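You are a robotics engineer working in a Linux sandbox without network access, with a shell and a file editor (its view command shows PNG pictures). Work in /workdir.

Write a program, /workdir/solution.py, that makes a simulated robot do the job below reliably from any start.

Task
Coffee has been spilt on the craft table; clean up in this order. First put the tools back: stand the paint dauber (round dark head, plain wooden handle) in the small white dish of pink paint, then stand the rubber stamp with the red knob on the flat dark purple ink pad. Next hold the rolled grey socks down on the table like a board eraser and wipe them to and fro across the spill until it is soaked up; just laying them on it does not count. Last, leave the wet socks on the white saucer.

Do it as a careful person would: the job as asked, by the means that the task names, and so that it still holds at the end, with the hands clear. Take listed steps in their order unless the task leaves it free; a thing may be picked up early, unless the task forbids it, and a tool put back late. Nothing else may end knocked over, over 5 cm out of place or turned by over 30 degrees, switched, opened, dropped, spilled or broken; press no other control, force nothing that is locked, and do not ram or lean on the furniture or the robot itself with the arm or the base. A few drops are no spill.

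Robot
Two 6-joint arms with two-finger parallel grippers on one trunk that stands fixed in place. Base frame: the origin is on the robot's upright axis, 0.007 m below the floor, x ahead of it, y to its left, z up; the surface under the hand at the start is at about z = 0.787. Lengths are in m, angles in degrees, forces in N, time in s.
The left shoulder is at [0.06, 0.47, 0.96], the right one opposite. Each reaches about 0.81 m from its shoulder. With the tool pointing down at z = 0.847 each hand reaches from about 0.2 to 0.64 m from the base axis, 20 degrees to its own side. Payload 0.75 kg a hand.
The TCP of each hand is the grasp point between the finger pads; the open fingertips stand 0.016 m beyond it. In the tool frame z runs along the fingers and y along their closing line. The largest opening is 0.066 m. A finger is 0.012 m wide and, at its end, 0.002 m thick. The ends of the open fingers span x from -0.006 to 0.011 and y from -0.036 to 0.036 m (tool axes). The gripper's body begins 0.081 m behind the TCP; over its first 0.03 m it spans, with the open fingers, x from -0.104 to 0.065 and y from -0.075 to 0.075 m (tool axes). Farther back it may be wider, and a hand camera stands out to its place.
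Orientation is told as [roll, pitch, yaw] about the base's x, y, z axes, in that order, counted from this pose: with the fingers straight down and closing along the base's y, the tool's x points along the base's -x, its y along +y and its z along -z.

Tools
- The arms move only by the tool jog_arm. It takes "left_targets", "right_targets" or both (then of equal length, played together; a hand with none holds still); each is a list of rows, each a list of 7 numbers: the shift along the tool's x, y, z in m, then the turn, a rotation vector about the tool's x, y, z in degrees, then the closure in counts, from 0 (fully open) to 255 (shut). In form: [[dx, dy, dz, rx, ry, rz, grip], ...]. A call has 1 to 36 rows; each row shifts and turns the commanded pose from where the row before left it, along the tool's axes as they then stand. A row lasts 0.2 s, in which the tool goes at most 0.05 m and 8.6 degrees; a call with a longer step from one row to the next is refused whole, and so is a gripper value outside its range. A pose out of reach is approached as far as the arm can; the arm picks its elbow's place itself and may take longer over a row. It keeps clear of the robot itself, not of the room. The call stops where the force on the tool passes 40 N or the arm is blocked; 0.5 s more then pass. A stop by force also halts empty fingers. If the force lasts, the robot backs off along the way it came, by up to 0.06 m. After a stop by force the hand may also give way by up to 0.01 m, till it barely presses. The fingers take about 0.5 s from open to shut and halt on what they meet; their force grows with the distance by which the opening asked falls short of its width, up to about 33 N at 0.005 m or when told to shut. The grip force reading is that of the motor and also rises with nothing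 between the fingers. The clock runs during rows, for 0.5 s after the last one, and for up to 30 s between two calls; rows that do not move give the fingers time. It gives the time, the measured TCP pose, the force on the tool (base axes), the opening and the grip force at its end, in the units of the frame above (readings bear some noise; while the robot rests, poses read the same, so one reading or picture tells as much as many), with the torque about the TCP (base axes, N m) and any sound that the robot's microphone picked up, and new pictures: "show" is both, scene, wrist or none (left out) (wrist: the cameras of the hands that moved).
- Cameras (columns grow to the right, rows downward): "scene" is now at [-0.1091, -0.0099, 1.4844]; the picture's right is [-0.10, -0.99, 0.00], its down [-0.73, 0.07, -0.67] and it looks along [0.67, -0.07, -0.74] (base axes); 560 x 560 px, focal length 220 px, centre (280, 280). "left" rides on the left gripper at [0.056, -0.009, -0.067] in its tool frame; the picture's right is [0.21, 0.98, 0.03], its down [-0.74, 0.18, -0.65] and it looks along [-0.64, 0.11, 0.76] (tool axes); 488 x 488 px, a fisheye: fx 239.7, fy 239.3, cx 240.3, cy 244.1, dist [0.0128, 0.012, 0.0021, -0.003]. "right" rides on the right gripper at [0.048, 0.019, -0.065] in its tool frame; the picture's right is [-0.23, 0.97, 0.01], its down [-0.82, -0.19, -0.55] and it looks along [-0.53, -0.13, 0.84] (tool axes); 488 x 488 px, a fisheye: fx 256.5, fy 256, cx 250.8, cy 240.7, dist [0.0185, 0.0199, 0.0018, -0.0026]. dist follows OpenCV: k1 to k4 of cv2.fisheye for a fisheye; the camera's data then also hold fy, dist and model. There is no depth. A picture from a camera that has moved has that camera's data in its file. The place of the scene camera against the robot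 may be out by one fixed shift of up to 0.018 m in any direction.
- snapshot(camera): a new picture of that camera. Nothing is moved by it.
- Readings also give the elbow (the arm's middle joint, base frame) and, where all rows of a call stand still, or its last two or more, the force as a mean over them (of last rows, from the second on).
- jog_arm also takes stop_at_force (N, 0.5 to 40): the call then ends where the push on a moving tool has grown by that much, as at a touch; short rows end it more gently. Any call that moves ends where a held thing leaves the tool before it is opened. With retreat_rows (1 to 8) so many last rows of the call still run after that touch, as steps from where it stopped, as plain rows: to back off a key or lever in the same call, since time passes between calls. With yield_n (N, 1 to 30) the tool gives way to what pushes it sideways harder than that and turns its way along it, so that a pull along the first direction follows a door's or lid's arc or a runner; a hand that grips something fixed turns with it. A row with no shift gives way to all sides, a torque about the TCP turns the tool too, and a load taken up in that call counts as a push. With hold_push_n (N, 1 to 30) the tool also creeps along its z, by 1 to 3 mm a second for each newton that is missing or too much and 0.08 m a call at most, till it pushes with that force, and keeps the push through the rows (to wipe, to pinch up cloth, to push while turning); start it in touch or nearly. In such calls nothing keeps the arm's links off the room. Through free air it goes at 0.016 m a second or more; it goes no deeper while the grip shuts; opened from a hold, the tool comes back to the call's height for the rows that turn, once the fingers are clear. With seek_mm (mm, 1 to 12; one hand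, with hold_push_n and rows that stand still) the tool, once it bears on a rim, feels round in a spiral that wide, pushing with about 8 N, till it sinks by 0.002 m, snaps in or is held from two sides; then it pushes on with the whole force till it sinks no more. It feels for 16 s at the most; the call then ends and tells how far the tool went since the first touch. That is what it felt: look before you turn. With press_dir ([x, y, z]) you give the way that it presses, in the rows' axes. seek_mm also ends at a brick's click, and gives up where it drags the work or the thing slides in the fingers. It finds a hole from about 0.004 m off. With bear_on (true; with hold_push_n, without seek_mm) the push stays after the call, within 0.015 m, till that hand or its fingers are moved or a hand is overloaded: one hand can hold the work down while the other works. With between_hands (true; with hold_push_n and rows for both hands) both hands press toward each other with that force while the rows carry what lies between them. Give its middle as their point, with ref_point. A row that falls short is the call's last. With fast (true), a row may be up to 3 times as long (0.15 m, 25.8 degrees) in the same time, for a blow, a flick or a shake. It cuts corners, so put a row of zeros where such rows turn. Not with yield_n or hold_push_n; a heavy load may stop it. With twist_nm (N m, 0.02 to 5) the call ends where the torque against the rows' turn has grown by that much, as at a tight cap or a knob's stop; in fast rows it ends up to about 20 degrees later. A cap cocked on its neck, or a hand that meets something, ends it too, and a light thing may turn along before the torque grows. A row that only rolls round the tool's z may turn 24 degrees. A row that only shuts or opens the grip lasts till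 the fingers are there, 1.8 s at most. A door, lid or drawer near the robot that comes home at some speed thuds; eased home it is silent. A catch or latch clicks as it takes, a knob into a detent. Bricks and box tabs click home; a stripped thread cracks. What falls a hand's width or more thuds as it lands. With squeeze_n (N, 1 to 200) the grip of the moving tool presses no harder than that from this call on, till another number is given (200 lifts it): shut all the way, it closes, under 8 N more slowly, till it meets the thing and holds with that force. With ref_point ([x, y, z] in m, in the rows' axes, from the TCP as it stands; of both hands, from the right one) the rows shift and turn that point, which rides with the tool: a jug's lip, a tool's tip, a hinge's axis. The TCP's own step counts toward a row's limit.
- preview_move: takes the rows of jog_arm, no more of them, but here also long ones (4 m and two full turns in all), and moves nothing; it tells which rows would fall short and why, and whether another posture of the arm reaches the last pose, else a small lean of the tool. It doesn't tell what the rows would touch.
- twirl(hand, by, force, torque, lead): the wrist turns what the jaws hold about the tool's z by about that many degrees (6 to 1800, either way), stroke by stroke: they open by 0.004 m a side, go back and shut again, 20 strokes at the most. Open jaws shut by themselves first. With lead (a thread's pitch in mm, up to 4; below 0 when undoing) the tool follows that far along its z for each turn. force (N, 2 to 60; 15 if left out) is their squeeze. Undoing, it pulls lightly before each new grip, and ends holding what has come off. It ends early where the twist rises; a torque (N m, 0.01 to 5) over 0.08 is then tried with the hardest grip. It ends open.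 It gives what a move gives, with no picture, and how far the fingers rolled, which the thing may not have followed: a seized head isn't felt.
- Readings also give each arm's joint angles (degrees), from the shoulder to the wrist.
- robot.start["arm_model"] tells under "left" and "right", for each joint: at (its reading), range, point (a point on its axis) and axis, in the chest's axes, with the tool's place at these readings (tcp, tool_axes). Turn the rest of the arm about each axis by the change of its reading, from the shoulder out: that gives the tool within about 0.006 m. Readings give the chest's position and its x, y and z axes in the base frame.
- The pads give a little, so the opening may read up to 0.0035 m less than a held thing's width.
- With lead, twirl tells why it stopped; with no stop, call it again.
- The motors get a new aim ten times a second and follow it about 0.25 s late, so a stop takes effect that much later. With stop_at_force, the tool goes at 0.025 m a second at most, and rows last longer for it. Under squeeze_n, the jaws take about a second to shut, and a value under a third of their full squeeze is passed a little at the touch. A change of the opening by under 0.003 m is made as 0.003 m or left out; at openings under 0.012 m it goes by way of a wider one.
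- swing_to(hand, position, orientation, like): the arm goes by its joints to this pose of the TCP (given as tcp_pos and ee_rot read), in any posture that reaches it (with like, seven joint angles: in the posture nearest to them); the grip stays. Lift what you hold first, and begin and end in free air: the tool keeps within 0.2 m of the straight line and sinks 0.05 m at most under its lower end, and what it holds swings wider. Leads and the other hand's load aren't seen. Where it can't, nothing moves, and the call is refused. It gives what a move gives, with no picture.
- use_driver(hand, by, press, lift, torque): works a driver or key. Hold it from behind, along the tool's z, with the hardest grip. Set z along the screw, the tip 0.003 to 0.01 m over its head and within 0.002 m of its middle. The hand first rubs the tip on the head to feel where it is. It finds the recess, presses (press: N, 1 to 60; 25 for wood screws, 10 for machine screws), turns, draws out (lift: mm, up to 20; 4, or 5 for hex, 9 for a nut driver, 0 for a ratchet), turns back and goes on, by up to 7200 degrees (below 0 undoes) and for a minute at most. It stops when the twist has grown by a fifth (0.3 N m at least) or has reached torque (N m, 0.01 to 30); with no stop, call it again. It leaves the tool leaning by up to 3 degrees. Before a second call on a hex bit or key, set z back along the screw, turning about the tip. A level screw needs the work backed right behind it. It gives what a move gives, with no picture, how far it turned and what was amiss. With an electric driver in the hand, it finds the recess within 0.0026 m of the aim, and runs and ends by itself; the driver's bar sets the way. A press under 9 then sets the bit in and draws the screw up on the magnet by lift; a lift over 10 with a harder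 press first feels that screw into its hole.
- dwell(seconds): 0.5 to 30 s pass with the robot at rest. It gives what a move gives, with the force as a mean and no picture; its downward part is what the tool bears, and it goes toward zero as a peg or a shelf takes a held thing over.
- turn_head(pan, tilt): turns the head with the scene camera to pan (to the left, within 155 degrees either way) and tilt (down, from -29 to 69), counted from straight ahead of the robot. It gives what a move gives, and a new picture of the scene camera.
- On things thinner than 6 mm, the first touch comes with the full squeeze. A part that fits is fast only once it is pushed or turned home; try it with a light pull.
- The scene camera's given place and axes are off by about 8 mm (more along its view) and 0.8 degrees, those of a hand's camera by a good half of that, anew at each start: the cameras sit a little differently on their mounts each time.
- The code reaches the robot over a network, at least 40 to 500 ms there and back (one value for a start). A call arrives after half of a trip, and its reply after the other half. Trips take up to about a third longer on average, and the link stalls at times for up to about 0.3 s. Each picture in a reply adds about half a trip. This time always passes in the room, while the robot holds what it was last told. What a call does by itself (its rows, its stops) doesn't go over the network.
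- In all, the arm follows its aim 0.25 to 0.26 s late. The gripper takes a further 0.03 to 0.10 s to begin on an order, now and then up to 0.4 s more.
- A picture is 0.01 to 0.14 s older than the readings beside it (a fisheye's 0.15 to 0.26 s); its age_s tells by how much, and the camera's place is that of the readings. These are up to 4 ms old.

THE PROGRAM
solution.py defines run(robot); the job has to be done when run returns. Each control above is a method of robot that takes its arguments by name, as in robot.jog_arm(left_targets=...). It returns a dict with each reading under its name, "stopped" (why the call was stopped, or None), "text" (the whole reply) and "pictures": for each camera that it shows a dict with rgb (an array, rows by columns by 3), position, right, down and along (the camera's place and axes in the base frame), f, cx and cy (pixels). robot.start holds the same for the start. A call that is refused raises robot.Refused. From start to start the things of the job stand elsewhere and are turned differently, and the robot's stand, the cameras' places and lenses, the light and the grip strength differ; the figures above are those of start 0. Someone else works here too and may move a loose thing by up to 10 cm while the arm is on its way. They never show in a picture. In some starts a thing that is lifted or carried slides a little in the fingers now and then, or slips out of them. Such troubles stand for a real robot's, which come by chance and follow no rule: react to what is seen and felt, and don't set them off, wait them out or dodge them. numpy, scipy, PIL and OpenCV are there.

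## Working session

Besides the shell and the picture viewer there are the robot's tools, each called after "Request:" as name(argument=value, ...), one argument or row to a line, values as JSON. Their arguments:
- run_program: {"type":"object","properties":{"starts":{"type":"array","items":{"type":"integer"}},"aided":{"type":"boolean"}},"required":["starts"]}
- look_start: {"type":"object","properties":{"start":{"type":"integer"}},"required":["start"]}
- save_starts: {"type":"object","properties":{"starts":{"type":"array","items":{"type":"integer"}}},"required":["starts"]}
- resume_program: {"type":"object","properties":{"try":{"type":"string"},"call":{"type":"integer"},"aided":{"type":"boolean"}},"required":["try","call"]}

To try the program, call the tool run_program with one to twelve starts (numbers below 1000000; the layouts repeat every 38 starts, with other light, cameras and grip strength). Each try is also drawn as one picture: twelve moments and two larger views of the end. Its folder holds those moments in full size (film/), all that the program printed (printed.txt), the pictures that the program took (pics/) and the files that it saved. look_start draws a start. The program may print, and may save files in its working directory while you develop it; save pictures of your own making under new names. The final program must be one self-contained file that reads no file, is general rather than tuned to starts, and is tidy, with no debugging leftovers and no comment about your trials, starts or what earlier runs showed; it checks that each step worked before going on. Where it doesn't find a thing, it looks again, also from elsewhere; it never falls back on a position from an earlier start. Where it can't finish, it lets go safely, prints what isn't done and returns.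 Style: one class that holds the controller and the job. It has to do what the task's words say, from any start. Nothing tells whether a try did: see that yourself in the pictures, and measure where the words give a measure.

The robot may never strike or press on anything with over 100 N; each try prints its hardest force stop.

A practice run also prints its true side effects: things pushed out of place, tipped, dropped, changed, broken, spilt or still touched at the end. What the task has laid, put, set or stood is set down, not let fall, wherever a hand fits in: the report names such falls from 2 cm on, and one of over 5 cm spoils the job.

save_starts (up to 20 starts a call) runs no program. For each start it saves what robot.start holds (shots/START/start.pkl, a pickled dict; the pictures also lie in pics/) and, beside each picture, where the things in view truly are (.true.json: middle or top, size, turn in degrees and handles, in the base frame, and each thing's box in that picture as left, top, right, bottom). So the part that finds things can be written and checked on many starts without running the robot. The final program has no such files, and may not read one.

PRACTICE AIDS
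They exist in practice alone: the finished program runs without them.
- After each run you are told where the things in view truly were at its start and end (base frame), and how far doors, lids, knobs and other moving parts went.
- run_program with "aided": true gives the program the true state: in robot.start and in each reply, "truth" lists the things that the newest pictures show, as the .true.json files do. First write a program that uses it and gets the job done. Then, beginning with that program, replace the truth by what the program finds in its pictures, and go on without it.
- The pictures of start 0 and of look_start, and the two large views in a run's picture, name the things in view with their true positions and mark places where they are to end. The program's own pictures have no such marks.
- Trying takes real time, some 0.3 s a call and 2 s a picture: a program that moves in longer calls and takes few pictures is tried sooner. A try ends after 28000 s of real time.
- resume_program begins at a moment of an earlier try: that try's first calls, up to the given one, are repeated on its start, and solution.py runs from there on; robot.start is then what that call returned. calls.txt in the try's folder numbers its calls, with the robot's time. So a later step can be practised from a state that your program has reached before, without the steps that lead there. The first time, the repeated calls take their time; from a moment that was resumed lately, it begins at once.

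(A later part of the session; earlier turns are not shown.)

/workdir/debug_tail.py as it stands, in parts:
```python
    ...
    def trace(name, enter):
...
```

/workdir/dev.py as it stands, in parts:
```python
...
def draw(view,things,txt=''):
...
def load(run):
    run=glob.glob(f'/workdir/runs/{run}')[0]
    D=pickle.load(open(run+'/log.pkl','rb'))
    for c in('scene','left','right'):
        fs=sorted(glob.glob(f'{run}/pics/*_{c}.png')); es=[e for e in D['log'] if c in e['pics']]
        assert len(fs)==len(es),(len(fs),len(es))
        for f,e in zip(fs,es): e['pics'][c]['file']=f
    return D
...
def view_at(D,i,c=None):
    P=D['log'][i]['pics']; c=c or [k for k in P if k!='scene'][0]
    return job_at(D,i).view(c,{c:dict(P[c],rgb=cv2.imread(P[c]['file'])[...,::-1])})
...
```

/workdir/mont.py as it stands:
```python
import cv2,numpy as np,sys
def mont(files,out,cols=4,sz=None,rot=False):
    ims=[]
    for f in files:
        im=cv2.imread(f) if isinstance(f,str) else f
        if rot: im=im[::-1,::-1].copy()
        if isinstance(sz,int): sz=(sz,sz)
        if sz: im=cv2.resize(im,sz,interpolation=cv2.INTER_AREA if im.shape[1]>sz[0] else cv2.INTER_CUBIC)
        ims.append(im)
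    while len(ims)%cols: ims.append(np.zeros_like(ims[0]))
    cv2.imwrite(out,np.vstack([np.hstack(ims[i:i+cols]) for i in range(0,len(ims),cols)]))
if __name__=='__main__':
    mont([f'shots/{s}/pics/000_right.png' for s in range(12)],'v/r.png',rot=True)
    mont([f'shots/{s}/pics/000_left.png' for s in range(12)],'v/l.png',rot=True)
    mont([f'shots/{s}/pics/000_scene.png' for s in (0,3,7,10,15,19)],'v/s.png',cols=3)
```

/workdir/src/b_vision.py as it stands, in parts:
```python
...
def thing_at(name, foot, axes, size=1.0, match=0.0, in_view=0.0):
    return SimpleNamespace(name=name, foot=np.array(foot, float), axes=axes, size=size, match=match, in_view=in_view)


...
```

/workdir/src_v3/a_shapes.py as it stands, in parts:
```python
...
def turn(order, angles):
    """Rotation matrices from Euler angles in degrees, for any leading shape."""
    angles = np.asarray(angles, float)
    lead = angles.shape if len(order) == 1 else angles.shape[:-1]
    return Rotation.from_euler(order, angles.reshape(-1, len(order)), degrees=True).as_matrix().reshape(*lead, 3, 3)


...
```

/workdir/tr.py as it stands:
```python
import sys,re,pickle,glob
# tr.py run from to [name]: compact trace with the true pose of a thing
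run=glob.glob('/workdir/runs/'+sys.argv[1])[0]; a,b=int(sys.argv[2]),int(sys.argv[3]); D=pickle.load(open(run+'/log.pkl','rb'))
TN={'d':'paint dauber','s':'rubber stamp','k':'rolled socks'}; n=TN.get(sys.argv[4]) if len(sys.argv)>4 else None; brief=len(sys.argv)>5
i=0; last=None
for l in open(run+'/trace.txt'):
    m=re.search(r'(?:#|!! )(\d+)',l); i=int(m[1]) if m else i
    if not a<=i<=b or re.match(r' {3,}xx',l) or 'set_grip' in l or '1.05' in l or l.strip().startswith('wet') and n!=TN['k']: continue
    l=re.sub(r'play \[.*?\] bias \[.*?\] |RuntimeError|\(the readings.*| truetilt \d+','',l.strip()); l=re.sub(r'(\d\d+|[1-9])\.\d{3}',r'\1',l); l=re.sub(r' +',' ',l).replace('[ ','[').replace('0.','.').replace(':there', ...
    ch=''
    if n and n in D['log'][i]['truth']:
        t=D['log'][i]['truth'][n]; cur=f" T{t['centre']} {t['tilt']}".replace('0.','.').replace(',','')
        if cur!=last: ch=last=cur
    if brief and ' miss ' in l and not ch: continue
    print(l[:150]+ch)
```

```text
truly, at the end (base frame, m): paint dauber middle [0.5, -0.019, 0.828], turned 71.0 degrees; dish of pink paint middle [0.503, -0.017, 0.793], turned -27.0 degrees; rubber stamp middle [0.46, 0.097, 0.832], turned -91.0 degrees; ink pad middle [0.455, 0.093, 0.788], turned -93.0 degrees; rolled socks middle [0.328, 0.147, 0.815], turned -20.0 degrees; saucer middle [0.326, 0.142, 0.791], turned -105.0 degrees; plywood door sign middle [0.378, 0.565, 0.787], turned -91.0 degrees; label maker print button middle [0.527, -0.466, 0.819], slid to -0.0 (shut 0.0, open 0.003); label maker clear button middle [0.519, -0.387, 0.819], slid to -0.0 (shut 0.0, open 0.003); label maker m key middle [0.55, -0.459, 0.819], slid to -0.0 (shut 0.0, open 0.003); label maker n key middle [0.549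, -0.441, 0.819], slid to -0.0 (shut 0.0, open 0.003); label maker b key middle [0.547, -0.423, 0.819], slid to -0.0 (shut 0.0, open 0.003); label maker v key middle [0.545, -0.405, 0.819], slid to -0.0 (shut 0.0, open 0.003); label maker c key middle [0.544, -0.387, 0.819], slid to -0.0 (shut 0.0, open 0.003); label maker x key middle [0.542, -0.37, 0.819], slid to -0.0 (shut 0.0, open 0.003); label maker j key middle [0.57, -0.448, 0.819], slid to -0.0 (shut 0.0, open 0.003)
truly, parts that move: label maker clear button slides from 0 (shut) to 3 (open) mm: -0 at the start, -0 to -0 on the way, -0 at the end; label maker x key slides from 0 (shut) to 3 (open) mm: -0 at the start, -0 to -0 on the way, -0 at the end; label maker q key slides from 0 (shut) to 3 (open) mm: -0 at the start, -0 to -0 on the way, -0 at the end; label maker a key slides from 0 (shut) to 3 (open) mm: -0 at the start, -0 to -0 on the way, -0 at the end; label maker z key slides from 0 (shut) to 3 (open) mm: -0 at the start, -0 to -0 on the way, -0 at the end; label maker w key slides from 0 (shut) to 3 (open) mm: -0 at the start, -0 to -0 on the way, -0 at the end; label maker power switch slides from 0 (shut) to 14 (open) mm: 0 at the start, 0 to 0 on the way, 0 at the end; label maker s key slides from 0 (shut) to 3 (open) mm: -0 at the start, -0 to -0 on the way, -0 at the end
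socks: stopped in row 5 (right hand): the force on the tool passed its limit at 45 N (the readings are from after the stop); the commanded pose is now the measured one
Done.

start 127: the program ran to its end; ended at 209 s after 78 calls; force stops 0; side effects: none; picture: runs/018_start127/film.png
truly, at the start (base frame, m): paint dauber middle [0.523, -0.243, 0.815], turned 87.0 degrees; dish of pink paint middle [0.546, -0.053, 0.784], turned 161.0 degrees; rubber stamp middle [0.511, -0.165, 0.808], turned -76.0 degrees; ink pad middle [0.486, 0.095, 0.781], turned 89.0 degrees; rolled socks middle [0.338, -0.366, 0.797], turned -13.0 degrees; saucer middle [0.346, 0.062, 0.783], turned -107.0 degrees; ticket in a laminating pouch middle [0.542, 0.106, 0.773], turned 172.0 degrees; label maker clear button middle [0.55, -0.383, 0.811], slid to -0.0 (shut 0.0, open 0.003); badge blank with its print middle [0.546, 0.237, 0.775], turned 121.0 degrees; label maker x key middle [0.578, -0.383, 0.811], slid to -0.0 (shut 0.0, open 0.003); label maker c key middle [0.569, -0.399, 0.811], slid to -0.0 (shut 0.0, open 0.003); label maker z key middle [0.588, -0.368, 0.811], slid to -0.0 (shut 0.0, open 0.003); label maker v key middle [0.559, -0.414, 0.811], slid to -0.0 (shut 0.0, open 0.003); label maker b key middle [0.55, -0.429, 0.811], slid to -0.0 (shut 0.0, open 0.003); label maker n key middle [0.54, -0.444, 0.811], slid to -0.0 (shut 0.0, open 0.003); label maker d key middle [0.591, -0.402, 0.811], slid to -0.0 (shut 0.0, open 0.003)
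truly, at the end (base frame, m): paint dauber middle [0.548, -0.051, 0.82], turned 72.0 degrees; dish of pink paint middle [0.546, -0.053, 0.784], turned 161.0 degrees; rubber stamp middle [0.492, 0.1, 0.824], turned -116.0 degrees; ink pad middle [0.487, 0.097, 0.781], turned 89.0 degrees; rolled socks middle [0.35, 0.067, 0.807], turned -31.0 degrees; saucer middle [0.347, 0.063, 0.783], turned -106.0 degrees; plywood door sign middle [0.396, 0.555, 0.778], turned -91.0 degrees; label maker print button middle [0.508, -0.451, 0.811], slid to -0.0 (shut 0.0, open 0.003); label maker m key middle [0.531, -0.46, 0.811], slid to -0.0 (shut 0.0, open 0.003); label maker l key middle [0.534, -0.494, 0.811], slid to -0.0 (shut 0.0, open 0.003); label maker n key middle [0.54, -0.444, 0.811], slid to -0.0 (shut 0.0, open 0.003); label maker k key middle [0.544, -0.478, 0.811], slid to -0.0 (shut 0.0, open 0.003); label maker p key middle [0.547, -0.512, 0.811], slid to -0.0 (shut 0.0, open 0.003); label maker b key middle [0.55, -0.429, 0.811], slid to -0.0 (shut 0.0, open 0.003); label maker j key middle [0.553, -0.463, 0.811], slid to -0.0 (shut 0.0, open 0.003); label maker o key middle [0.557, -0.497, 0.811], slid to -0.0 (shut 0.0, open 0.003)
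truly, parts that move: label maker clear button slides from 0 (shut) to 3 (open) mm: -0 at the start, -0 to -0 on the way, -0 at the end; label maker x key slides from 0 (shut) to 3 (open) mm: -0 at the start, -0 to -0 on the way, -0 at the end; label maker c key slides from 0 (shut) to 3 (open) mm: -0 at the start, -0 to -0 on the way, -0 at the end; label maker z key slides from 0 (shut) to 3 (open) mm: -0 at the start, -0 to -0 on the way, -0 at the end; label maker v key slides from 0 (shut) to 3 (open) mm: -0 at the start, -0 to -0 on the way, -0 at the end; label maker b key slides from 0 (shut) to 3 (open) mm: -0 at the start, -0 to -0 on the way, -0 at the end; label maker n key slides from 0 (shut) to 3 (open) mm: -0 at the start, -0 to -0 on the way, -0 at the end; label maker d key slides from 0 (shut) to 3 (open) mm: -0 at the start, -0 to -0 on the way, -0 at the end
Done.

start 128: the program ran to its end; ended at 245 s after 87 calls; force stops 0; side effects: none; picture: runs/018_start128/film.png
truly, at the start (base frame, m): paint dauber middle [0.442, -0.3, 0.821], turned 131.0 degrees; dish of pink paint middle [0.484, -0.028, 0.791], turned -52.0 degrees; rubber stamp middle [0.54, -0.149, 0.815], turned 166.0 degrees; ink pad middle [0.422, 0.082, 0.786], turned 85.0 degrees; rolled socks middle [0.241, -0.3, 0.804], turned -108.0 degrees; saucer middle [0.291, 0.144, 0.789], turned -5.0 degrees; ticket in a laminating pouch middle [0.532, 0.124, 0.779], turned 179.0 degrees; label maker q key middle [0.452, -0.419, 0.817], slid to -0.0 (shut 0.0, open 0.003); label maker power switch middle [0.493, -0.395, 0.821], slid to 0.0 (shut 0.0, open 0.014); label maker a key middle [0.44, -0.439, 0.817], slid to -0.0 (shut 0.0, open 0.003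); label maker w key middle [0.463, -0.433, 0.817], slid to -0.0 (shut 0.0, open 0.003); label maker z key middle [0.429, -0.459, 0.817], slid to -0.0 (shut 0.0, open 0.003); label maker s key middle [0.451, -0.453, 0.817], slid to -0.0 (shut 0.0, open 0.003); label maker e key middle [0.473, -0.448, 0.817], slid to -0.0 (shut 0.0, open 0.003); label maker x key middle [0.44, -0.473, 0.817], slid to -0.0 (shut 0.0, open 0.003); label maker d key middle [0.462, -0.467, 0.817], slid to -0.0 (shut 0.0, open 0.003)
truly, at the end (base frame, m): paint dauber middle [0.489, -0.03, 0.826], turned 151.0 degrees; dish of pink paint middle [0.484, -0.028, 0.791], turned -52.0 degrees; rubber stamp middle [0.431, 0.084, 0.83], turned -155.0 degrees; ink pad middle [0.422, 0.082, 0.786], turned 85.0 degrees; rolled socks middle [0.296, 0.151, 0.814], turned 154.0 degrees; saucer middle [0.293, 0.146, 0.789], turned -4.0 degrees; label maker z key middle [0.429, -0.459, 0.817], slid to -0.0 (shut 0.0, open 0.003); label maker clear button middle [0.43, -0.499, 0.817], slid to -0.0 (shut 0.0, open 0.003); label maker x key middle [0.44, -0.473, 0.817], slid to -0.0 (shut 0.0, open 0.003); label maker a key middle [0.44, -0.439, 0.817], slid to -0.0 (shut 0.0, open 0.003); label maker s key middle [0.451, -0.453, 0.817], slid to -0.0 (shut 0.0, open 0.003); label maker c key middle [0.451, -0.487, 0.817], slid to -0.0 (shut 0.0, open 0.003); label maker q key middle [0.452, -0.419, 0.817], slid to -0.0 (shut 0.0, open 0.003); label maker d key middle [0.462, -0.467, 0.817], slid to -0.0 (shut 0.0, open 0.003); label maker v key middle [0.462, -0.502, 0.817], slid to -0.0 (shut 0.0, open 0.003); label maker w key middle [0.463, -0.433, 0.817], slid to -0.0 (shut 0.0, open 0.003)
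truly, parts that move: label maker q key slides from 0 (shut) to 3 (open) mm: -0 at the start, -0 to -0 on the way, -0 at the end; label maker power switch slides from 0 (shut) to 14 (open) mm: 0 at the start, 0 to 0 on the way, 0 at the end; label maker a key slides from 0 (shut) to 3 (open) mm: -0 at the start, -0 to -0 on the way, -0 at the end; label maker w key slides from 0 (shut) to 3 (open) mm: -0 at the start, -0 to -0 on the way, -0 at the end; label maker z key slides from 0 (shut) to 3 (open) mm: -0 at the start, -0 to -0 on the way, -0 at the end; label maker s key slides from 0 (shut) to 3 (open) mm: -0 at the start, -0 to -0 on the way, -0 at the end; label maker e key slides from 0 (shut) to 3 (open) mm: -0 at the start, -0 to -0 on the way, -0 at the end; label maker x key slides from 0 (shut) to 3 (open) mm: -0 at the start, -0 to -0 on the way, -0 at the end
Done.

start 130: the program ran to its end; ended at 271 s after 120 calls; force stops 0; side effects: none; picture: runs/018_start130/film.png
truly, at the start (base frame, m): paint dauber middle [0.533, -0.032, 0.822], turned 84.0 degrees; dish of pink paint middle [0.482, 0.092, 0.792], turned -149.0 degrees; rubber stamp middle [0.563, -0.181, 0.816], turned 59.0 degrees; ink pad middle [0.472, 0.209, 0.788], turned 90.0 degrees; rolled socks middle [0.47, -0.2, 0.805], turned 157.0 degrees; saucer middle [0.34, 0.193, 0.79], turned 107.0 degrees; ticket in a laminating pouch middle [0.558, 0.237, 0.78], turned -177.0 degrees; badge blank with its print middle [0.524, 0.42, 0.782], turned 157.0 degrees; label maker clear button middle [0.571, -0.295, 0.819], slid to -0.0 (shut 0.0, open 0.003); label maker print button middle [0.525, -0.361, 0.819], slid to -0.0 (shut 0.0, open 0.003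)
truly, at the end (base frame, m): paint dauber middle [0.484, 0.093, 0.828], turned 48.0 degrees; dish of pink paint middle [0.482, 0.092, 0.792], turned -149.0 degrees; rubber stamp middle [0.474, 0.21, 0.831], turned 103.0 degrees; ink pad middle [0.473, 0.209, 0.788], turned 91.0 degrees; rolled socks middle [0.338, 0.195, 0.817], turned -133.0 degrees; saucer middle [0.339, 0.194, 0.79], turned 107.0 degrees; label maker print button middle [0.525, -0.361, 0.819], slid to -0.0 (shut 0.0, open 0.003); plywood door sign middle [0.352, 0.657, 0.786], turned -87.0 degrees; label maker l key middle [0.549, -0.404, 0.819], slid to -0.0 (shut 0.0, open 0.003); label maker p key middle [0.561, -0.424, 0.819], slid to -0.0 (shut 0.0, open 0.003); label maker m key middle [0.548, -0.37, 0.819], slid to -0.0 (shut 0.0, open 0.003); badge blank with its print middle [0.524, 0.42, 0.782], turned 157.0 degrees; label maker k key middle [0.56, -0.39, 0.819], slid to -0.0 (shut 0.0, open 0.003); label maker o key middle [0.571, -0.409, 0.819], slid to -0.0 (shut 0.0, open 0.003); label maker n key middle [0.558, -0.356, 0.819], slid to -0.0 (shut 0.0, open 0.003); label maker j key middle [0.57, -0.375, 0.819], slid to -0.0 (shut 0.0, open 0.003)
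truly, parts that move: label maker clear button slides from 0 (shut) to 3 (open) mm: -0 at the start, -0 to -0 on the way, -0 at the end; label maker print button slides from 0 (shut) to 3 (open) mm: -0 at the start, -0 to -0 on the way, -0 at the end; label maker l key slides from 0 (shut) to 3 (open) mm: -0 at the start, -0 to -0 on the way, -0 at the end; label maker z key slides from 0 (shut) to 3 (open) mm: -0 at the start, -0 to -0 on the way, -0 at the end; label maker x key slides from 0 (shut) to 3 (open) mm: -0 at the start, -0 to -0 on the way, -0 at the end; label maker c key slides from 0 (shut) to 3 (open) mm: -0 at the start, -0 to -0 on the way, -0 at the end; label maker a key slides from 0 (shut) to 3 (open) mm: -0 at the start, -0 to -0 on the way, -0 at the end; label maker s key slides from 0 (shut) to 3 (open) mm: -0 at the start, -0 to -0 on the way, -0 at the end
Done.

start 131: the program ran to its end; ended at 297 s after 137 calls; force stops 0; side effects: none; picture: runs/018_start131/film.png
truly, at the start (base frame, m): paint dauber middle [0.537, -0.086, 0.829], turned -164.0 degrees; dish of pink paint middle [0.594, 0.065, 0.799], turned -45.0 degrees; rubber stamp middle [0.549, -0.154, 0.822], turned -38.0 degrees; ink pad middle [0.466, 0.22, 0.794], turned 97.0 degrees; rolled socks middle [0.344, -0.3, 0.811], turned -103.0 degrees; saucer middle [0.341, 0.178, 0.796], turned 172.0 degrees; label maker z key middle [0.528, -0.276, 0.825], slid to -0.0 (shut 0.0, open 0.003); label maker a key middle [0.542, -0.258, 0.825], slid to -0.0 (shut 0.0, open 0.003); label maker q key middle [0.556, -0.24, 0.825], slid to -0.0 (shut 0.0, open 0.003); label maker x key middle [0.537, -0.292, 0.825], slid to -0.0 (shut 0.0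, open 0.003); label maker s key middle [0.551, -0.274, 0.825], slid to -0.0 (shut 0.0, open 0.003); label maker clear button middle [0.523, -0.317, 0.825], slid to -0.0 (shut 0.0, open 0.003); label maker w key middle [0.565, -0.256, 0.825], slid to -0.0 (shut 0.0, open 0.003); label maker c key middle [0.545, -0.308, 0.825], slid to -0.0 (shut 0.0, open 0.003); label maker d key middle [0.559, -0.29, 0.825], slid to -0.0 (shut 0.0, open 0.003); label maker e key middle [0.573, -0.272, 0.825], slid to -0.0 (shut 0.0, open 0.003)
truly, at the end (base frame, m): paint dauber middle [0.594, 0.069, 0.834], turned -105.0 degrees; dish of pink paint middle [0.594, 0.065, 0.799], turned -45.0 degrees; rubber stamp middle [0.468, 0.223, 0.837], turned 25.0 degrees; ink pad middle [0.466, 0.22, 0.794], turned 97.0 degrees; rolled socks middle [0.336, 0.182, 0.821], turned 49.0 degrees; saucer middle [0.34, 0.179, 0.796], turned 171.0 degrees; plywood door sign middle [0.343, 0.662, 0.792], turned -85.0 degrees; badge blank with its print middle [0.534, 0.447, 0.789], turned 143.0 degrees; label maker print button middle [0.562, -0.387, 0.825], slid to -0.0 (shut 0.0, open 0.003); label maker n key middle [0.571, -0.355, 0.825], slid to -0.0 (shut 0.0, open 0.003); label maker m key middle [0.58, -0.371, 0.825], slid to -0.0 (shut 0.0, open 0.003); coaster with a transfer middle [0.506, 0.637, 0.788], turned -82.0 degrees; badge blank with its print middle [0.56, 0.369, 0.789], turned 169.0 degrees; label maker j key middle [0.594, -0.353, 0.825], slid to -0.0 (shut 0.0, open 0.003); label maker k key middle [0.603, -0.369, 0.825], slid to -0.0 (shut 0.0, open 0.003); label maker l key middle [0.612, -0.384, 0.825], slid to -0.0 (shut 0.0, open 0.003)
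truly, parts that move: label maker z key slides from 0 (shut) to 3 (open) mm: -0 at the start, -0 to -0 on the way, -0 at the end; label maker a key slides from 0 (shut) to 3 (open) mm: -0 at the start, -0 to -0 on the way, -0 at the end; label maker q key slides from 0 (shut) to 3 (open) mm: -0 at the start, -0 to -0 on the way, -0 at the end; label maker x key slides from 0 (shut) to 3 (open) mm: -0 at the start, -0 to -0 on the way, -0 at the end; label maker s key slides from 0 (shut) to 3 (open) mm: -0 at the start, -0 to -0 on the way, -0 at the end; label maker clear button slides from 0 (shut) to 3 (open) mm: -0 at the start, -0 to -0 on the way, -0 at the end; label maker w key slides from 0 (shut) to 3 (open) mm: -0 at the start, -0 to -0 on the way, -0 at the end; label maker c key slides from 0 (shut) to 3 (open) mm: -0 at the start, -0 to -0 on the way, -0 at the end
Done.

start 134: the program ran to its end; ended at 368 s after 202 calls; force stops 0; side effects: none; picture: runs/018_start134/film.png
truly, at the start (base frame, m): paint dauber middle [0.471, -0.104, 0.822], turned 66.0 degrees; dish of pink paint middle [0.47, 0.102, 0.792], turned -177.0 degrees; rubber stamp middle [0.554, -0.111, 0.815], turned 116.0 degrees; ink pad middle [0.491, 0.236, 0.787], turned 83.0 degrees; rolled socks middle [0.383, -0.18, 0.804], turned 46.0 degrees; saucer middle [0.349, 0.22, 0.789], turned 88.0 degrees; label maker q key middle [0.576, -0.304, 0.818], slid to -0.0 (shut 0.0, open 0.003); label maker power switch middle [0.606, -0.268, 0.821], slid to 0.0 (shut 0.0, open 0.014); label maker a key middle [0.572, -0.327, 0.818], slid to -0.0 (shut 0.0, open 0.003); label maker w key middle [0.591, -0.314, 0.818], slid to -0.0 (shut 0.0, open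 0.003); label maker z key middle [0.569, -0.349, 0.818], slid to -0.0 (shut 0.0, open 0.003); label maker s key middle [0.587, -0.336, 0.818], slid to -0.0 (shut 0.0, open 0.003); label maker e key middle [0.606, -0.324, 0.818], slid to -0.0 (shut 0.0, open 0.003); ticket in a laminating pouch middle [0.581, 0.264, 0.78], turned -174.0 degrees; label maker x key middle [0.584, -0.359, 0.818], slid to -0.0 (shut 0.0, open 0.003); label maker d key middle [0.603, -0.346, 0.818], slid to -0.0 (shut 0.0, open 0.003)
truly, at the end (base frame, m): paint dauber middle [0.474, 0.101, 0.827], turned 32.0 degrees; dish of pink paint middle [0.47, 0.102, 0.792], turned -177.0 degrees; rubber stamp middle [0.494, 0.233, 0.831], turned 158.0 degrees; ink pad middle [0.49, 0.236, 0.787], turned 83.0 degrees; rolled socks middle [0.353, 0.219, 0.816], turned -124.0 degrees; saucer middle [0.351, 0.219, 0.789], turned 87.0 degrees; plywood door sign middle [0.352, 0.673, 0.785], turned -84.0 degrees; badge blank with its print middle [0.545, 0.43, 0.782], turned 111.0 degrees; label maker clear button middle [0.584, -0.387, 0.818], slid to -0.0 (shut 0.0, open 0.003); yarn ball middle [0.594, -0.536, 0.814], turned 41.0 degrees; badge blank with its print middle [0.566, 0.554, 0.782], turned 177.0 degrees; coaster with a transfer middle [0.516, 0.649, 0.781], turned -81.0 degrees; label maker v key middle [0.614, -0.378, 0.818], slid to -0.0 (shut 0.0, open 0.003); gift card middle [0.495, -0.7, 0.78], turned -86.0 degrees; label maker print button middle [0.651, -0.43, 0.818], slid to -0.0 (shut 0.0, open 0.003); badge blank with its print middle [0.634, 0.425, 0.782], turned 117.0 degrees
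truly, parts that move: label maker q key slides from 0 (shut) to 3 (open) mm: -0 at the start, -0 to -0 on the way, -0 at the end; label maker power switch slides from 0 (shut) to 14 (open) mm: 0 at the start, 0 to 0 on the way, 0 at the end; label maker a key slides from 0 (shut) to 3 (open) mm: -0 at the start, -0 to -0 on the way, -0 at the end; label maker w key slides from 0 (shut) to 3 (open) mm: -0 at the start, -0 to -0 on the way, -0 at the end; label maker z key slides from 0 (shut) to 3 (open) mm: -0 at the start, -0 to -0 on the way, -0 at the end; label maker s key slides from 0 (shut) to 3 (open) mm: -0 at the start, -0 to -0 on the way, -0 at the end; label maker e key slides from 0 (shut) to 3 (open) mm: -0 at the start, -0 to -0 on the way, -0 at the end; label maker x key slides from 0 (shut) to 3 (open) mm: -0 at the start, -0 to -0 on the way, -0 at the end
Done.
```

```bash
cd /workdir && python summ.py 018 | cut -c1-250 | grep -v '^     ' ; sed -n 1,52p runs/018_start118/trace.txt | sed 's/play.*bias[^F]*//' | cut -c1-150 | sed -n 14,52p
```

```text
018_start115 t433.8 picks da st so so wet [187, 185, 32, 28, 24, 24, 24, 20, 0] Fmax 28 lowhand {} lowscene {} gone [] off [1, 20, 5] pushed {'dish of pink paint': 19}
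018_start116 t219.0 picks da st so wet [0, 0] Fmax 30 lowhand {} lowscene {} gone [] off [5, 6, 7] pushed {'saucer': 3}
018_start118 t279.0 picks da da da da da da da da da da wet [] Fmax 32 lowhand {'dau': 0.59} lowscene {} gone ['dau', 'dau'] off [258, 327, 527] pushed {}
018_start121 t288.7 picks da da st so so wet [12, 12, 0, 0] Fmax 30 lowhand {} lowscene {} gone [] off [9, 6, 6] pushed {}
018_start122 t305.5 picks da st st so so wet [2, 0, 0, 0] Fmax 25 lowhand {} lowscene {} gone [] off [5, 3, 7] pushed {'dish of pink paint': 58, 'ink pad': 22, 'saucer': 60}
018_start125 t430.7 picks da st so so wet [91, 72, 68, 69, 67, 68, 0, 0] Fmax 34 lowhand {} lowscene {} gone [] off [2, 5, 4] pushed {}
018_start126 t239.5 picks da st so so wet [0, 0] Fmax 40 lowhand {'soc': 0.78} lowscene {} gone [] off [3, 6, 5] pushed {}
018_start127 t208.1 picks da st so wet [0, 0] Fmax 29 lowhand {} lowscene {} gone [] off [2, 5, 5] pushed {}
018_start128 t243.8 picks da st so wet [0, 0] Fmax 27 lowhand {'soc': 0.73} lowscene {} gone [] off [5, 9, 5] pushed {'saucer': 2}
018_start130 t270.9 picks da st st so so wet [1, 1, 1] Fmax 33 lowhand {} lowscene {} gone [] off [2, 1, 1] pushed {}
018_start131 t297.0 picks da da st st so so wet [0, 0, 0] Fmax 35 lowhand {} lowscene {} gone [] off [4, 3, 5] pushed {}
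018_start134 t367.7 picks da st st so so wet [32, 1, 1, 1] Fmax 34 lowhand {} lowscene {} gone [] off [4, 4, 2] pushed {}
  #4 scene dau:there1.00 sta:there0.90 soc:there0.96 dis:there0.98 pad:there0.97 sau:there0.99
  #4 sight = <dauber [ 0.435 -0.214  0.775] m0.96 v1.00 lean 5 yaw -6 err [-5. -4.  1.] truetilt 0>
  #4 plan_pick = (right [ 0.438 -0.212  0.83  32.334 25.   ])
  #5 r to [ 0.415 -0.226  0.91  32.334 25.   ] miss [-0.2 -2.1 -0.6] F7 op 0.066
  #5 scene dau:hidden sta:there0.98 soc:there0.97 dis:there0.98 pad:there0.98 sau:there0.99
  #5 sight = <dauber [ 0.439 -0.214  0.772] m0.97 v1.00 lean 4 yaw -4 err [-1. -4. -2.] truetilt 0>
  #6 r to [ 0.437 -0.214  0.869 32.334 25.   ] miss [-0.3  1.3  0.8] F13 op 0.066
  #6 sight_again = <dauber [ 0.44  -0.213  0.774] m0.97 v1.00 lean 4 yaw -4 err [-0. -3. -0.] truetilt 0>
  #7 r to [ 0.449 -0.206  0.831 32.334 25.   ] miss [-0.2 -0.6 -0.9] F14 op 0.066
  #7 sight_again = <dauber [ 0.441 -0.212  0.774] m0.96 v1.00 lean 3 yaw -8 err [ 1. -2. -0.] truetilt 0>
  #7 t24.8 > set_grip right 255
 #8 t26.6 > deliver
  #9 r to [ 0.45  -0.207  0.851 32.334 25.   ] miss [ 1.4  0.3 -0.2] F10 op 0.0112
   !! 10 jog_arm stopped in row 15 (right hand): the held thing left the tool; the commanded pose is now the measured one []
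   #10 t31.9 > let_go
    #10 t31.9 > set_grip right 0
   xx follow RuntimeError('it slipped out of the fingers')
  xx deliver RuntimeError('it slipped out of the fingers')
 #11 t34.3 > survey
  #12 r to [ 0.33 -0.47  1.05  0.    0.  ] miss [-3.3 -0.3  2.4] F13 op 0.066
  #13 scene dau:gone sta:there0.98 soc:there0.97 dis:there0.98 pad:there0.97 sau:there0.99
  wet 971 of 967
  #13 t39.3 > search_with_hands dauber
   #14 r to [ 0.465 -0.068  0.94  44.791  8.   ] miss [-0.7 -1.1  0.3] F20 op 0.066
   #15 r to [ 0.464 -0.068  0.94  44.858  8.   ] miss [ 0.9  1.3 -0.4] F28 op 0.066
   #16 r to [ 0.33 -0.47  1.05  0.    0.  ] miss [-2.1 -1.2 -0.1] F14 op 0.066
 #16 t53.5 > pick dauber
  #16 plan_pick = (right [ 0.405 -0.128  0.79  45.924 15.   ])
  #17 r to [ 0.393 -0.139  0.87  45.924 15.   ] miss [-2.   2.8 -0.5] F7 op 0.066
  #17 scene dau:hidden sta:hidden soc:there0.97 dis:there0.99 pad:there0.97 sau:there0.99
  #17 sight = <dauber [ 0.449 -0.08   0.791] m0.93 v1.00 lean 92 yaw 47 err [30. 31. 26.] truetilt 90>
  #18 r to [ 0.401 -0.132  0.834 47.179 15.   ] miss [-0.3  0.3 -0.3] F14 op 0.066
  #18 sight_again = <dauber [ 0.45  -0.079  0.791] m0.92 v1.00 lean 93 yaw 47 err [31. 32. 26.] truetilt 90>
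  #19 r to [ 0.404 -0.129  0.822 47.068 15.   ] miss [-0.1 -0.8 -0.5] F15 op 0.066
  #19 sight_again = <dauber [ 0.45  -0.079  0.792] m0.93 v1.00 lean 92 yaw 47 err [31. 32. 27.] truetilt 90>
  #19 t63.0 > set_grip right 116
  #21 r to [ 0.408 -0.125  0.795 46.948 15.   ] miss [ 0.6 -0.4  1. ] F15 op 0.036
  #22 r to [ 0.407 -0.124  0.794 46.948 15.   ] miss [ 1.4 -0.2  0.5] F12 op 0.036
  #22 t67.5 > set_grip right 255
```

```bash
cd /workdir && f(){ sed 's/play.*bias[^F]*//; s/(the readings.*//' $1 | grep -v ' scene \|wet \|xx follow' | cut -c1-135; }; f runs/018_start118/trace.txt | awk '/#22 t67.5/{p=1} p' | head -42; python tr.py 018_start118 8 13 d
```

```text
  #22 t67.5 > set_grip right 255
 #23 t68.9 > deliver
  #23 t68.9 > put_by
   #24 r to [ 0.408 -0.124  0.852 46.948 15.   ] miss [ 0.6 -0.5 -1. ] F9 op 0.0125
   #25 r to [  0.376  -0.227   0.817 -36.696  15.   ] miss [1.  1.7 1.4] F18 op 0.0123
   #25 t75.5 > lower_to_touch right [  0.376  -0.227   0.795 -36.696  15.   ]
    #26 r to [  0.376  -0.227   0.809 -36.696  15.   ] miss [-0.9 -0.3 -0.5] F6 op 0.0123
    #27 r to [  0.376  -0.227   0.805 -36.696  15.   ] miss [-1.3 -0.6  0.1] F7 op 0.0123
    #28 r to [  0.376  -0.227   0.801 -36.696  15.   ] miss [-1.8 -1.4  0.5] F6 op 0.0123
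    #29 r to [  0.376  -0.227   0.797 -36.696  15.   ] miss [-1.7 -1.1 -0.1] F6 op 0.0123
    #30 r to [  0.376  -0.227   0.793 -36.696  15.   ] miss [-2.  -1.4  1.1] F8 op 0.0123
    #31 r to [  0.376  -0.227   0.789 -36.696  15.   ] miss [-1.3 -0.1  3.6] F12 op 0.012
    #32 r to [  0.376  -0.227   0.785 -36.696  15.   ] miss [-0.6 -0.1  7.2] F20 op 0.012
   #33 r to [  0.376  -0.227   0.792 -36.696  15.   ] miss [ 0.  -0.1  0. ] F9 op 0.012
   #33 t83.6 > let_go
    #33 t83.6 > set_grip right 0
   #35 r to [  0.365  -0.216   0.864 -36.696  15.   ] miss [ 0.5 -0.1  0.7] F10 op 0.0655
 #35 t88.4 > survey
  #36 r to [ 0.33 -0.47  1.05  0.    0.  ] miss [-2.4 -1.6  0.4] F9 op 0.0655
 #37 t92.2 > pick dauber
  #37 plan_pick = (right [  0.373  -0.225   0.793 -36.638  40.   ])
  #38 r to [  0.34   -0.201   0.873 -36.638  40.   ] miss [-2.4 -1.2 -0.5] F6 op 0.0655
  #38 sight = <dauber [ 0.431 -0.268  0.792] m0.85 v1.00 lean 93 yaw -36 err [ 41. -35.  26.] truetilt 90>
  #39 r to [  0.363  -0.218   0.833 -36.49   40.   ] miss [-0.1  1.1 -1.4] F7 op 0.0655
  #39 sight_again = <dauber [ 0.439 -0.272  0.796] m0.77 v1.00 lean 101 yaw -34 err [ 49. -39.  30.] truetilt 90>
  #40 r to [  0.37   -0.224   0.83  -34.499  40.   ] miss [0.3 0.1 0.4] F14 op 0.0655
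  #40 sight_again = <dauber [ 0.437 -0.269  0.796] m0.74 v1.00 lean 99 yaw -35 err [ 47. -36.  30.] truetilt 90>
  #41 r to [  0.373  -0.224   0.819 -35.168  40.   ] miss [ 1.2  0.5 -1.4] F14 op 0.0655
  #41 sight_again = <dauber [ 0.442 -0.272  0.799] m0.59 v1.00 lean 104 yaw -34 err [ 52. -39.  33.] truetilt 90>
  #42 r to [  0.379  -0.228   0.816 -34.426  40.   ] miss [ 0.2 -0.4 -0.3] F6 op 0.0655
   xx sight_again RuntimeError('the dauber is no longer where it was')
  xx pick RuntimeError('the dauber is no longer where it was')
 #42 t105.9 > survey
  #43 r to [ 0.33 -0.47  1.05  0.    0.  ] miss [-2.  -1.9  1.9] F7 op 0.0655
 #44 t110.9 > pick dauber
  #44 plan_pick = (right [  0.379  -0.23    0.793 -36.49   40.   ])
  #45 r to [  0.346  -0.206   0.873 -36.49   40.   ] miss [-4.   0.5 -1.9] F6 op 0.0655
  #45 sight = <dauber [ 0.43  -0.268  0.791] m0.84 v1.00 lean 92 yaw -37 err [ 40. -35.  25.] truetilt 90>
  #46 r to [  0.362  -0.216   0.834 -36.986  40.   ] miss [1.1 0.4 1.1] F7 op 0.0655
  #46 sight_again = <dauber [ 0.434 -0.27   0.796] m0.80 v1.00 lean 98 yaw -37 err [ 44. -37.  30.] truetilt 90>
  #47 r to [  0.367  -0.219   0.832 -37.104  40.   ] miss [ 0.3  0.2 -1.2] F6 op 0.0655
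  #47 sight_again = <dauber [ 0.438 -0.271  0.796] m0.75 v1.00 lean 100 yaw -34 err [ 48. -38.  30.] truetilt 90>
#8 t26.6 > deliver T[.44 -.211 .817] 1
#9 r to [.45 -.207 .851 32 25. ] miss [1.4 .3 -.2] F10 op .0112 T[.443 -.209 .819] 6
!! 10 jog_arm stopped in row 15 (right hand): the held thing left the tool; the commanded pose is now the measured one [] T[.419 -.111 .794] 88
#10 t31.9 > let_go
xx deliver ('it slipped out of the fingers')
#11 t34.3 > survey T[.419 -.111 .793] 90
#13 scene dau:gone sta:.98 soc:.97 dis:.98 pad:.97 sau:.99
#13 t39.3 > search_with_hands dauber
```

```bash
cd /workdir && cat t26.py | head -30; python t26.py 018 2>&1 | tail -16; cat > t28.py <<'EOF'
from dev import *
import re
run='018_start118'; D=load(run); T=open(f'runs/{run}/trace.txt').read(); A=[]
for i in (7,19,38,39,40,41):
    m=re.search(rf'#{i} sight\w* = <dauber \[(.*?)\].*?lean (\d+) yaw (-?\d+)',T)
    th=thing_at('dauber',[float(x) for x in m[1].split()],turn('yz',[int(m[2])*(int(m[2])>20),int(m[3])]))
    A.append(draw(view_at(D,i),[th],str(i))[60:420,60:420])
mont(A,'v/a.png',3)
EOF
python t28.py
```

```text
from dev import *
import re,collections
rows=[]; ims=[]
for run in sorted(glob.glob('runs/01[1-9]*')+glob.glob('runs/008*')):
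    D=load(run[5:]); L=D['log']; n=None
    for l in open(run+'/trace.txt'):
        if m:=re.search(r'> pick (\w+)',l): n=m[1]
        if (m:=re.search(r'#(\d+) .*> set_grip (\w+) 255',l)) and n=='dauber':
            i=int(m[1]); h=m[2]; e=L[i+1]; T0=L[i]['truth'][TN[n]]; T1=e['truth'][TN[n]]
            if T0['tilt']>10 or h not in L[i]['pics']: continue
            tcp,tool=rpose(L[i]['r'],h); v=view_at(D,i,h); t=fit(v,true_at(D,i,n))
            tilt=np.degrees(np.arccos(-tool[2,2])); ax=t.axes[:,2]@tool; f=(t.foot-tcp)@tool
            at=lambda z:(f+ax*(z-f[2])/ax[2])[0]*1000
            rows.append((round(tilt),run[5:],h[0],round(e['r'][h+'_opening']*1000,1),T1['tilt'],'rel',round(np.degrees(np.arctan2(-ax[0],-ax[2]))),'x@16,0,-20',round(at(.016)),round(at(0)),round(at(-.02)),'top z',round((f+.085*ax)[2]*1000),'moved',(np.subtract(T1['centre'],T0['centre'])@tool*1000).round().astype(int).tolist()))
            if run.endswith('014_start5'): ims.append(draw(v,[t],str(i)))
for r in sorted(rows): print(*r)
D=load('014_start5'); ims+=[draw(view_at(D,i),[],str(i)) for i in range(30,60) if 'right' in D['log'][i]['pics'] and D['log'][i]['r']['right_opening']<.03][:1]
D=load('013_start86'); ims+=[draw(view_at(D,i),[],str(i)) for i in range(3,20) if 'right' in D['log'][i]['pics'] and D['log'][i]['r']['right_opening']<.03][:1]
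mont(ims,'v/a.png',4,380)
40 018_start115 l 11.2 1 rel 43 x@16,0,-20 23 8 -11 top z -24 moved [0, 0, 0]
40 018_start125 l 11.6 1 rel 44 x@16,0,-20 20 5 -14 top z -24 moved [0, -2, 0]
40 018_start130 l 11.5 0 rel 43 x@16,0,-20 21 6 -12 top z -20 moved [-1, 0, -1]
40 018_start131 r 11.6 1 rel 41 x@16,0,-20 20 6 -12 top z -24 moved [-1, 1, -1]
40 018_start134 l 11.5 0 rel 42 x@16,0,-20 19 5 -13 top z -24 moved [0, -2, 0]
45 008_start0 r 11.0 1 rel 47 x@16,0,-20 24 7 -14 top z -24 moved [-1, -1, -1]
45 008_start17 l 10.4 0 rel 49 x@16,0,-20 28 10 -13 top z -23 moved [1, -2, -1]
45 008_start19 r 11.2 0 rel 48 x@16,0,-20 22 5 -18 top z -21 moved [-1, 1, 1]
45 011_start17 l 11.2 1 rel 48 x@16,0,-20 25 7 -16 top z -22 moved [-3, 1, 0]
45 012_start95 r 11.4 1 rel 48 x@16,0,-20 21 4 -18 top z -22 moved [0, -2, -1]
45 013_start76 r 11.0 1 rel 45 x@16,0,-20 24 8 -12 top z -24 moved [-1, -1, -1]
45 014_start0 r 11.0 1 rel 46 x@16,0,-20 24 7 -14 top z -23 moved [-2, -1, -1]
45 015_start0 r 11.0 0 rel 47 x@16,0,-20 24 7 -14 top z -23 moved [-1, -1, -1]
45 016_start22 r 10.6 2 rel 50 x@16,0,-20 26 6 -18 top z -21 moved [-1, -2, 0]
45 017_start0 r 11.0 2 rel 47 x@16,0,-20 25 8 -13 top z -23 moved [-1, -1, -1]
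45 018_start121 l 11.0 0 rel 46 x@16,0,-20 26 9 -12 top z -24 moved [-1, 0, 1]
```

View /workdir/v/a.png

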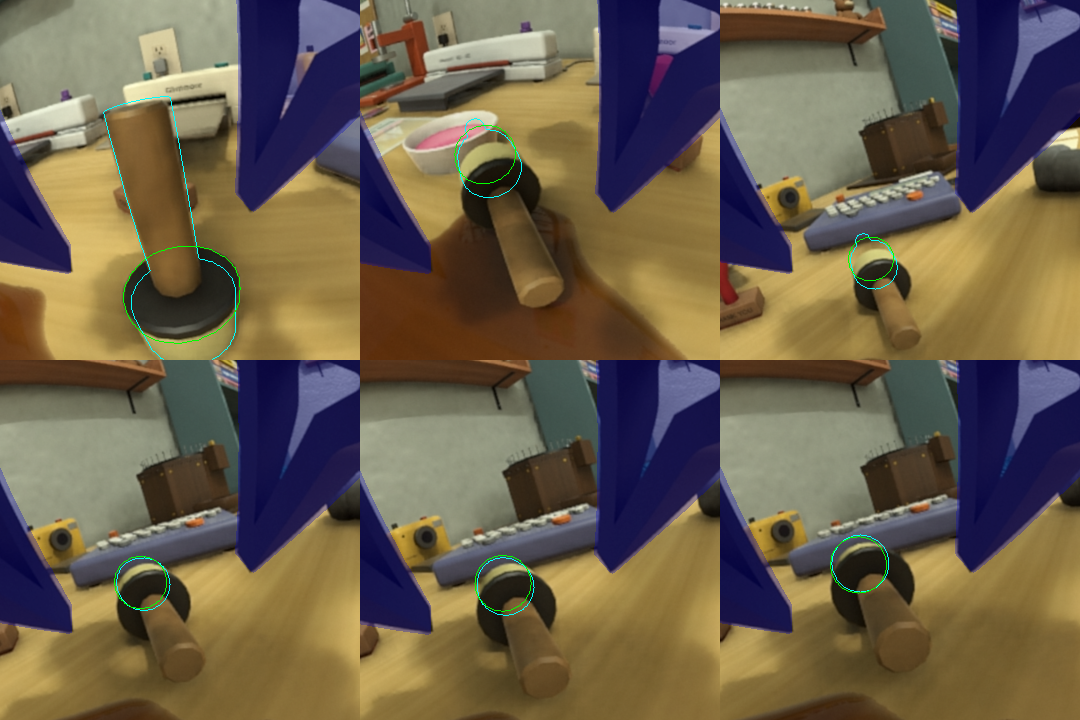

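```bash
cd /workdir && cat > t32.py <<'EOF'
from dev import *
import re
for run in sorted(glob.glob('runs/018*'))[:7]:
    D=load(run[5:]); L=D['log']; T=open(run+'/trace.txt').read()
    m=re.search(r'#(\d+) .*> set_grip (\w+) 255',T); i=int(m[1])+1; h=m[2]
    print(run[5:],[(round((L[k]['r'][h+'_tcp_pos'][2]-L[i]['r'][h+'_tcp_pos'][2])*1000),round((L[k]['truth']['paint dauber']['centre'][2]-L[i]['truth']['paint dauber']['centre'][2])*1000),L[k]['truth']['paint dauber']['tilt'],L[k]['r'][h+'_finger_force']) for k in (i+1,i+2)])
EOF
python t32.py; python t26.py 2>&1 | awk '$1<=30' | cut -c1-90 | awk '$1>=20' | tail -22;  f(){ sed 's/play.*bias[^F]*//; s/(the readings.*//' $1 | grep -v ' scene \|wet \|xx follow' | cut -c1-135; }; f runs/018_start118/trace.txt | awk '/#47 sight/{p=1} p' | head -14
```

```text
018_start115 [(16, 16, 1, 29.8), (50, 52, 5, 30.1)]
018_start116 [(23, 23, 1, 32.8), (46, 47, 2, 32.2)]
018_start118 [(21, 2, 6, 22.0), (42, -23, 88, 15.7)]
018_start121 [(42, 42, 0, 33.1), (51, 63, 6, 33.3)]
018_start122 [(18, 18, 2, 32.6), (51, 50, 3, 32.7)]
018_start125 [(19, 20, 1, 32.8), (52, 50, 4, 33.4)]
018_start126 [(19, 19, 2, 28.9), (51, 51, 4, 29.4)]
25 013_start80 r 14.0 1 rel 26 x@16,0,-20 11 3 -7 top z -28 moved [-1, -1, -1]
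25 014_start3 r 11.0 3 rel 26 x@16,0,-20 14 6 -4 top z -26 moved [3, 0, -1]
25 014_start5 r 10.8 2 rel 24 x@16,0,-20 13 6 -3 top z -29 moved [2, 0, -2]
25 015_start3 r 10.6 1 rel 25 x@16,0,-20 17 9 0 top z -29 moved [0, -3, -1]
25 015_start3 r 10.7 0 rel 25 x@16,0,-20 19 11 2 top z -28 moved [-1, 1, 0]
25 015_start5 r 10.8 1 rel 23 x@16,0,-20 19 12 3 top z -29 moved [0, -1, -1]
25 018_start116 r 11.2 1 rel 24 x@16,0,-20 15 8 -1 top z -28 moved [0, 1, -1]
25 018_start118 r 11.5 1 rel 28 x@16,0,-20 16 7 -3 top z -28 moved [0, -1, -1]
29 011_start47 l 14.4 3 rel 26 x@16,0,-20 10 2 -7 top z -30 moved [0, -1, 0]
30 008_start51 r 12.5 1 rel 34 x@16,0,-20 14 3 -10 top z -26 moved [0, 2, 0]
30 011_start46 r 9.9 6 rel 31 x@16,0,-20 13 3 -9 top z -28 moved [5, -1, -5]
30 011_start47 l 14.1 2 rel 25 x@16,0,-20 11 4 -6 top z -25 moved [-1, -1, 0]
30 011_start56 r 10.9 1 rel 34 x@16,0,-20 17 6 -8 top z -27 moved [0, -2, 0]
30 012_start56 r 11.7 0 rel 34 x@16,0,-20 16 5 -8 top z -27 moved [0, -1, 0]
30 015_start46 r 11.6 5 rel 32 x@16,0,-20 15 5 -7 top z -27 moved [-1, 0, -2]
30 016_start21 l 11.2 0 rel 34 x@16,0,-20 16 5 -8 top z -26 moved [-1, 2, 0]
30 016_start21 r 11.0 2 rel 30 x@16,0,-20 17 8 -4 top z -28 moved [-1, 2, 0]
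30 016_start24 r 11.2 2 rel 32 x@16,0,-20 16 6 -7 top z -27 moved [0, 1, -1]
30 017_start46 r 11.6 3 rel 31 x@16,0,-20 16 7 -5 top z -27 moved [0, 0, -1]
30 017_start46 r 12.2 1 rel 31 x@16,0,-20 14 5 -7 top z -27 moved [1, -2, -1]
30 018_start122 r 11.2 3 rel 30 x@16,0,-20 17 8 -4 top z -28 moved [-1, 2, -1]
30 018_start127 r 11.3 1 rel 31 x@16,0,-20 18 8 -4 top z -28 moved [0, -1, 0]
  #47 sight_again = <dauber [ 0.438 -0.271  0.796] m0.75 v1.00 lean 100 yaw -34 err [ 48. -38.  30.] truetilt 90>
  #48 r to [  0.373  -0.227   0.818 -34.452  40.   ] miss [-0.2  1.7 -0.2] F6 op 0.0655
  #48 sight_again = <dauber [ 0.441 -0.272  0.799] m0.60 v1.00 lean 103 yaw -36 err [ 51. -39.  33.] truetilt 90>
  #49 r to [  0.378  -0.227   0.817 -35.536  40.   ] miss [ 0.9  1.2 -0.3] F14 op 0.0655
  #49 sight_again = <dauber [ 0.441 -0.272  0.799] m0.60 v1.00 lean 105 yaw -36 err [ 51. -39.  33.] truetilt 90>
  #49 t124.6 > set_grip right 116
  #51 r to [  0.391  -0.236   0.788 -35.514  40.   ] miss [-3.   0.4  6. ] F18 op 0.0365
   !! 52 jog_arm stopped in row 1 (right hand): the force on the tool passed its limit at 40 N 
  xx pick RuntimeError('stopped in row 1 (right hand): the force on the tool passed its limit at 40 N 
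 #52 t129.7 > survey
  #53 r to [ 0.33 -0.47  1.05  0.    0.  ] miss [-0.6 -1.1 -1.4] F9 op 0.0355
  #53 t134.3 > set_grip right 0
 #55 t136.6 > pick dauber
  #55 plan_pick = (right [  0.378  -0.229   0.794 -36.986  40.   ])
```

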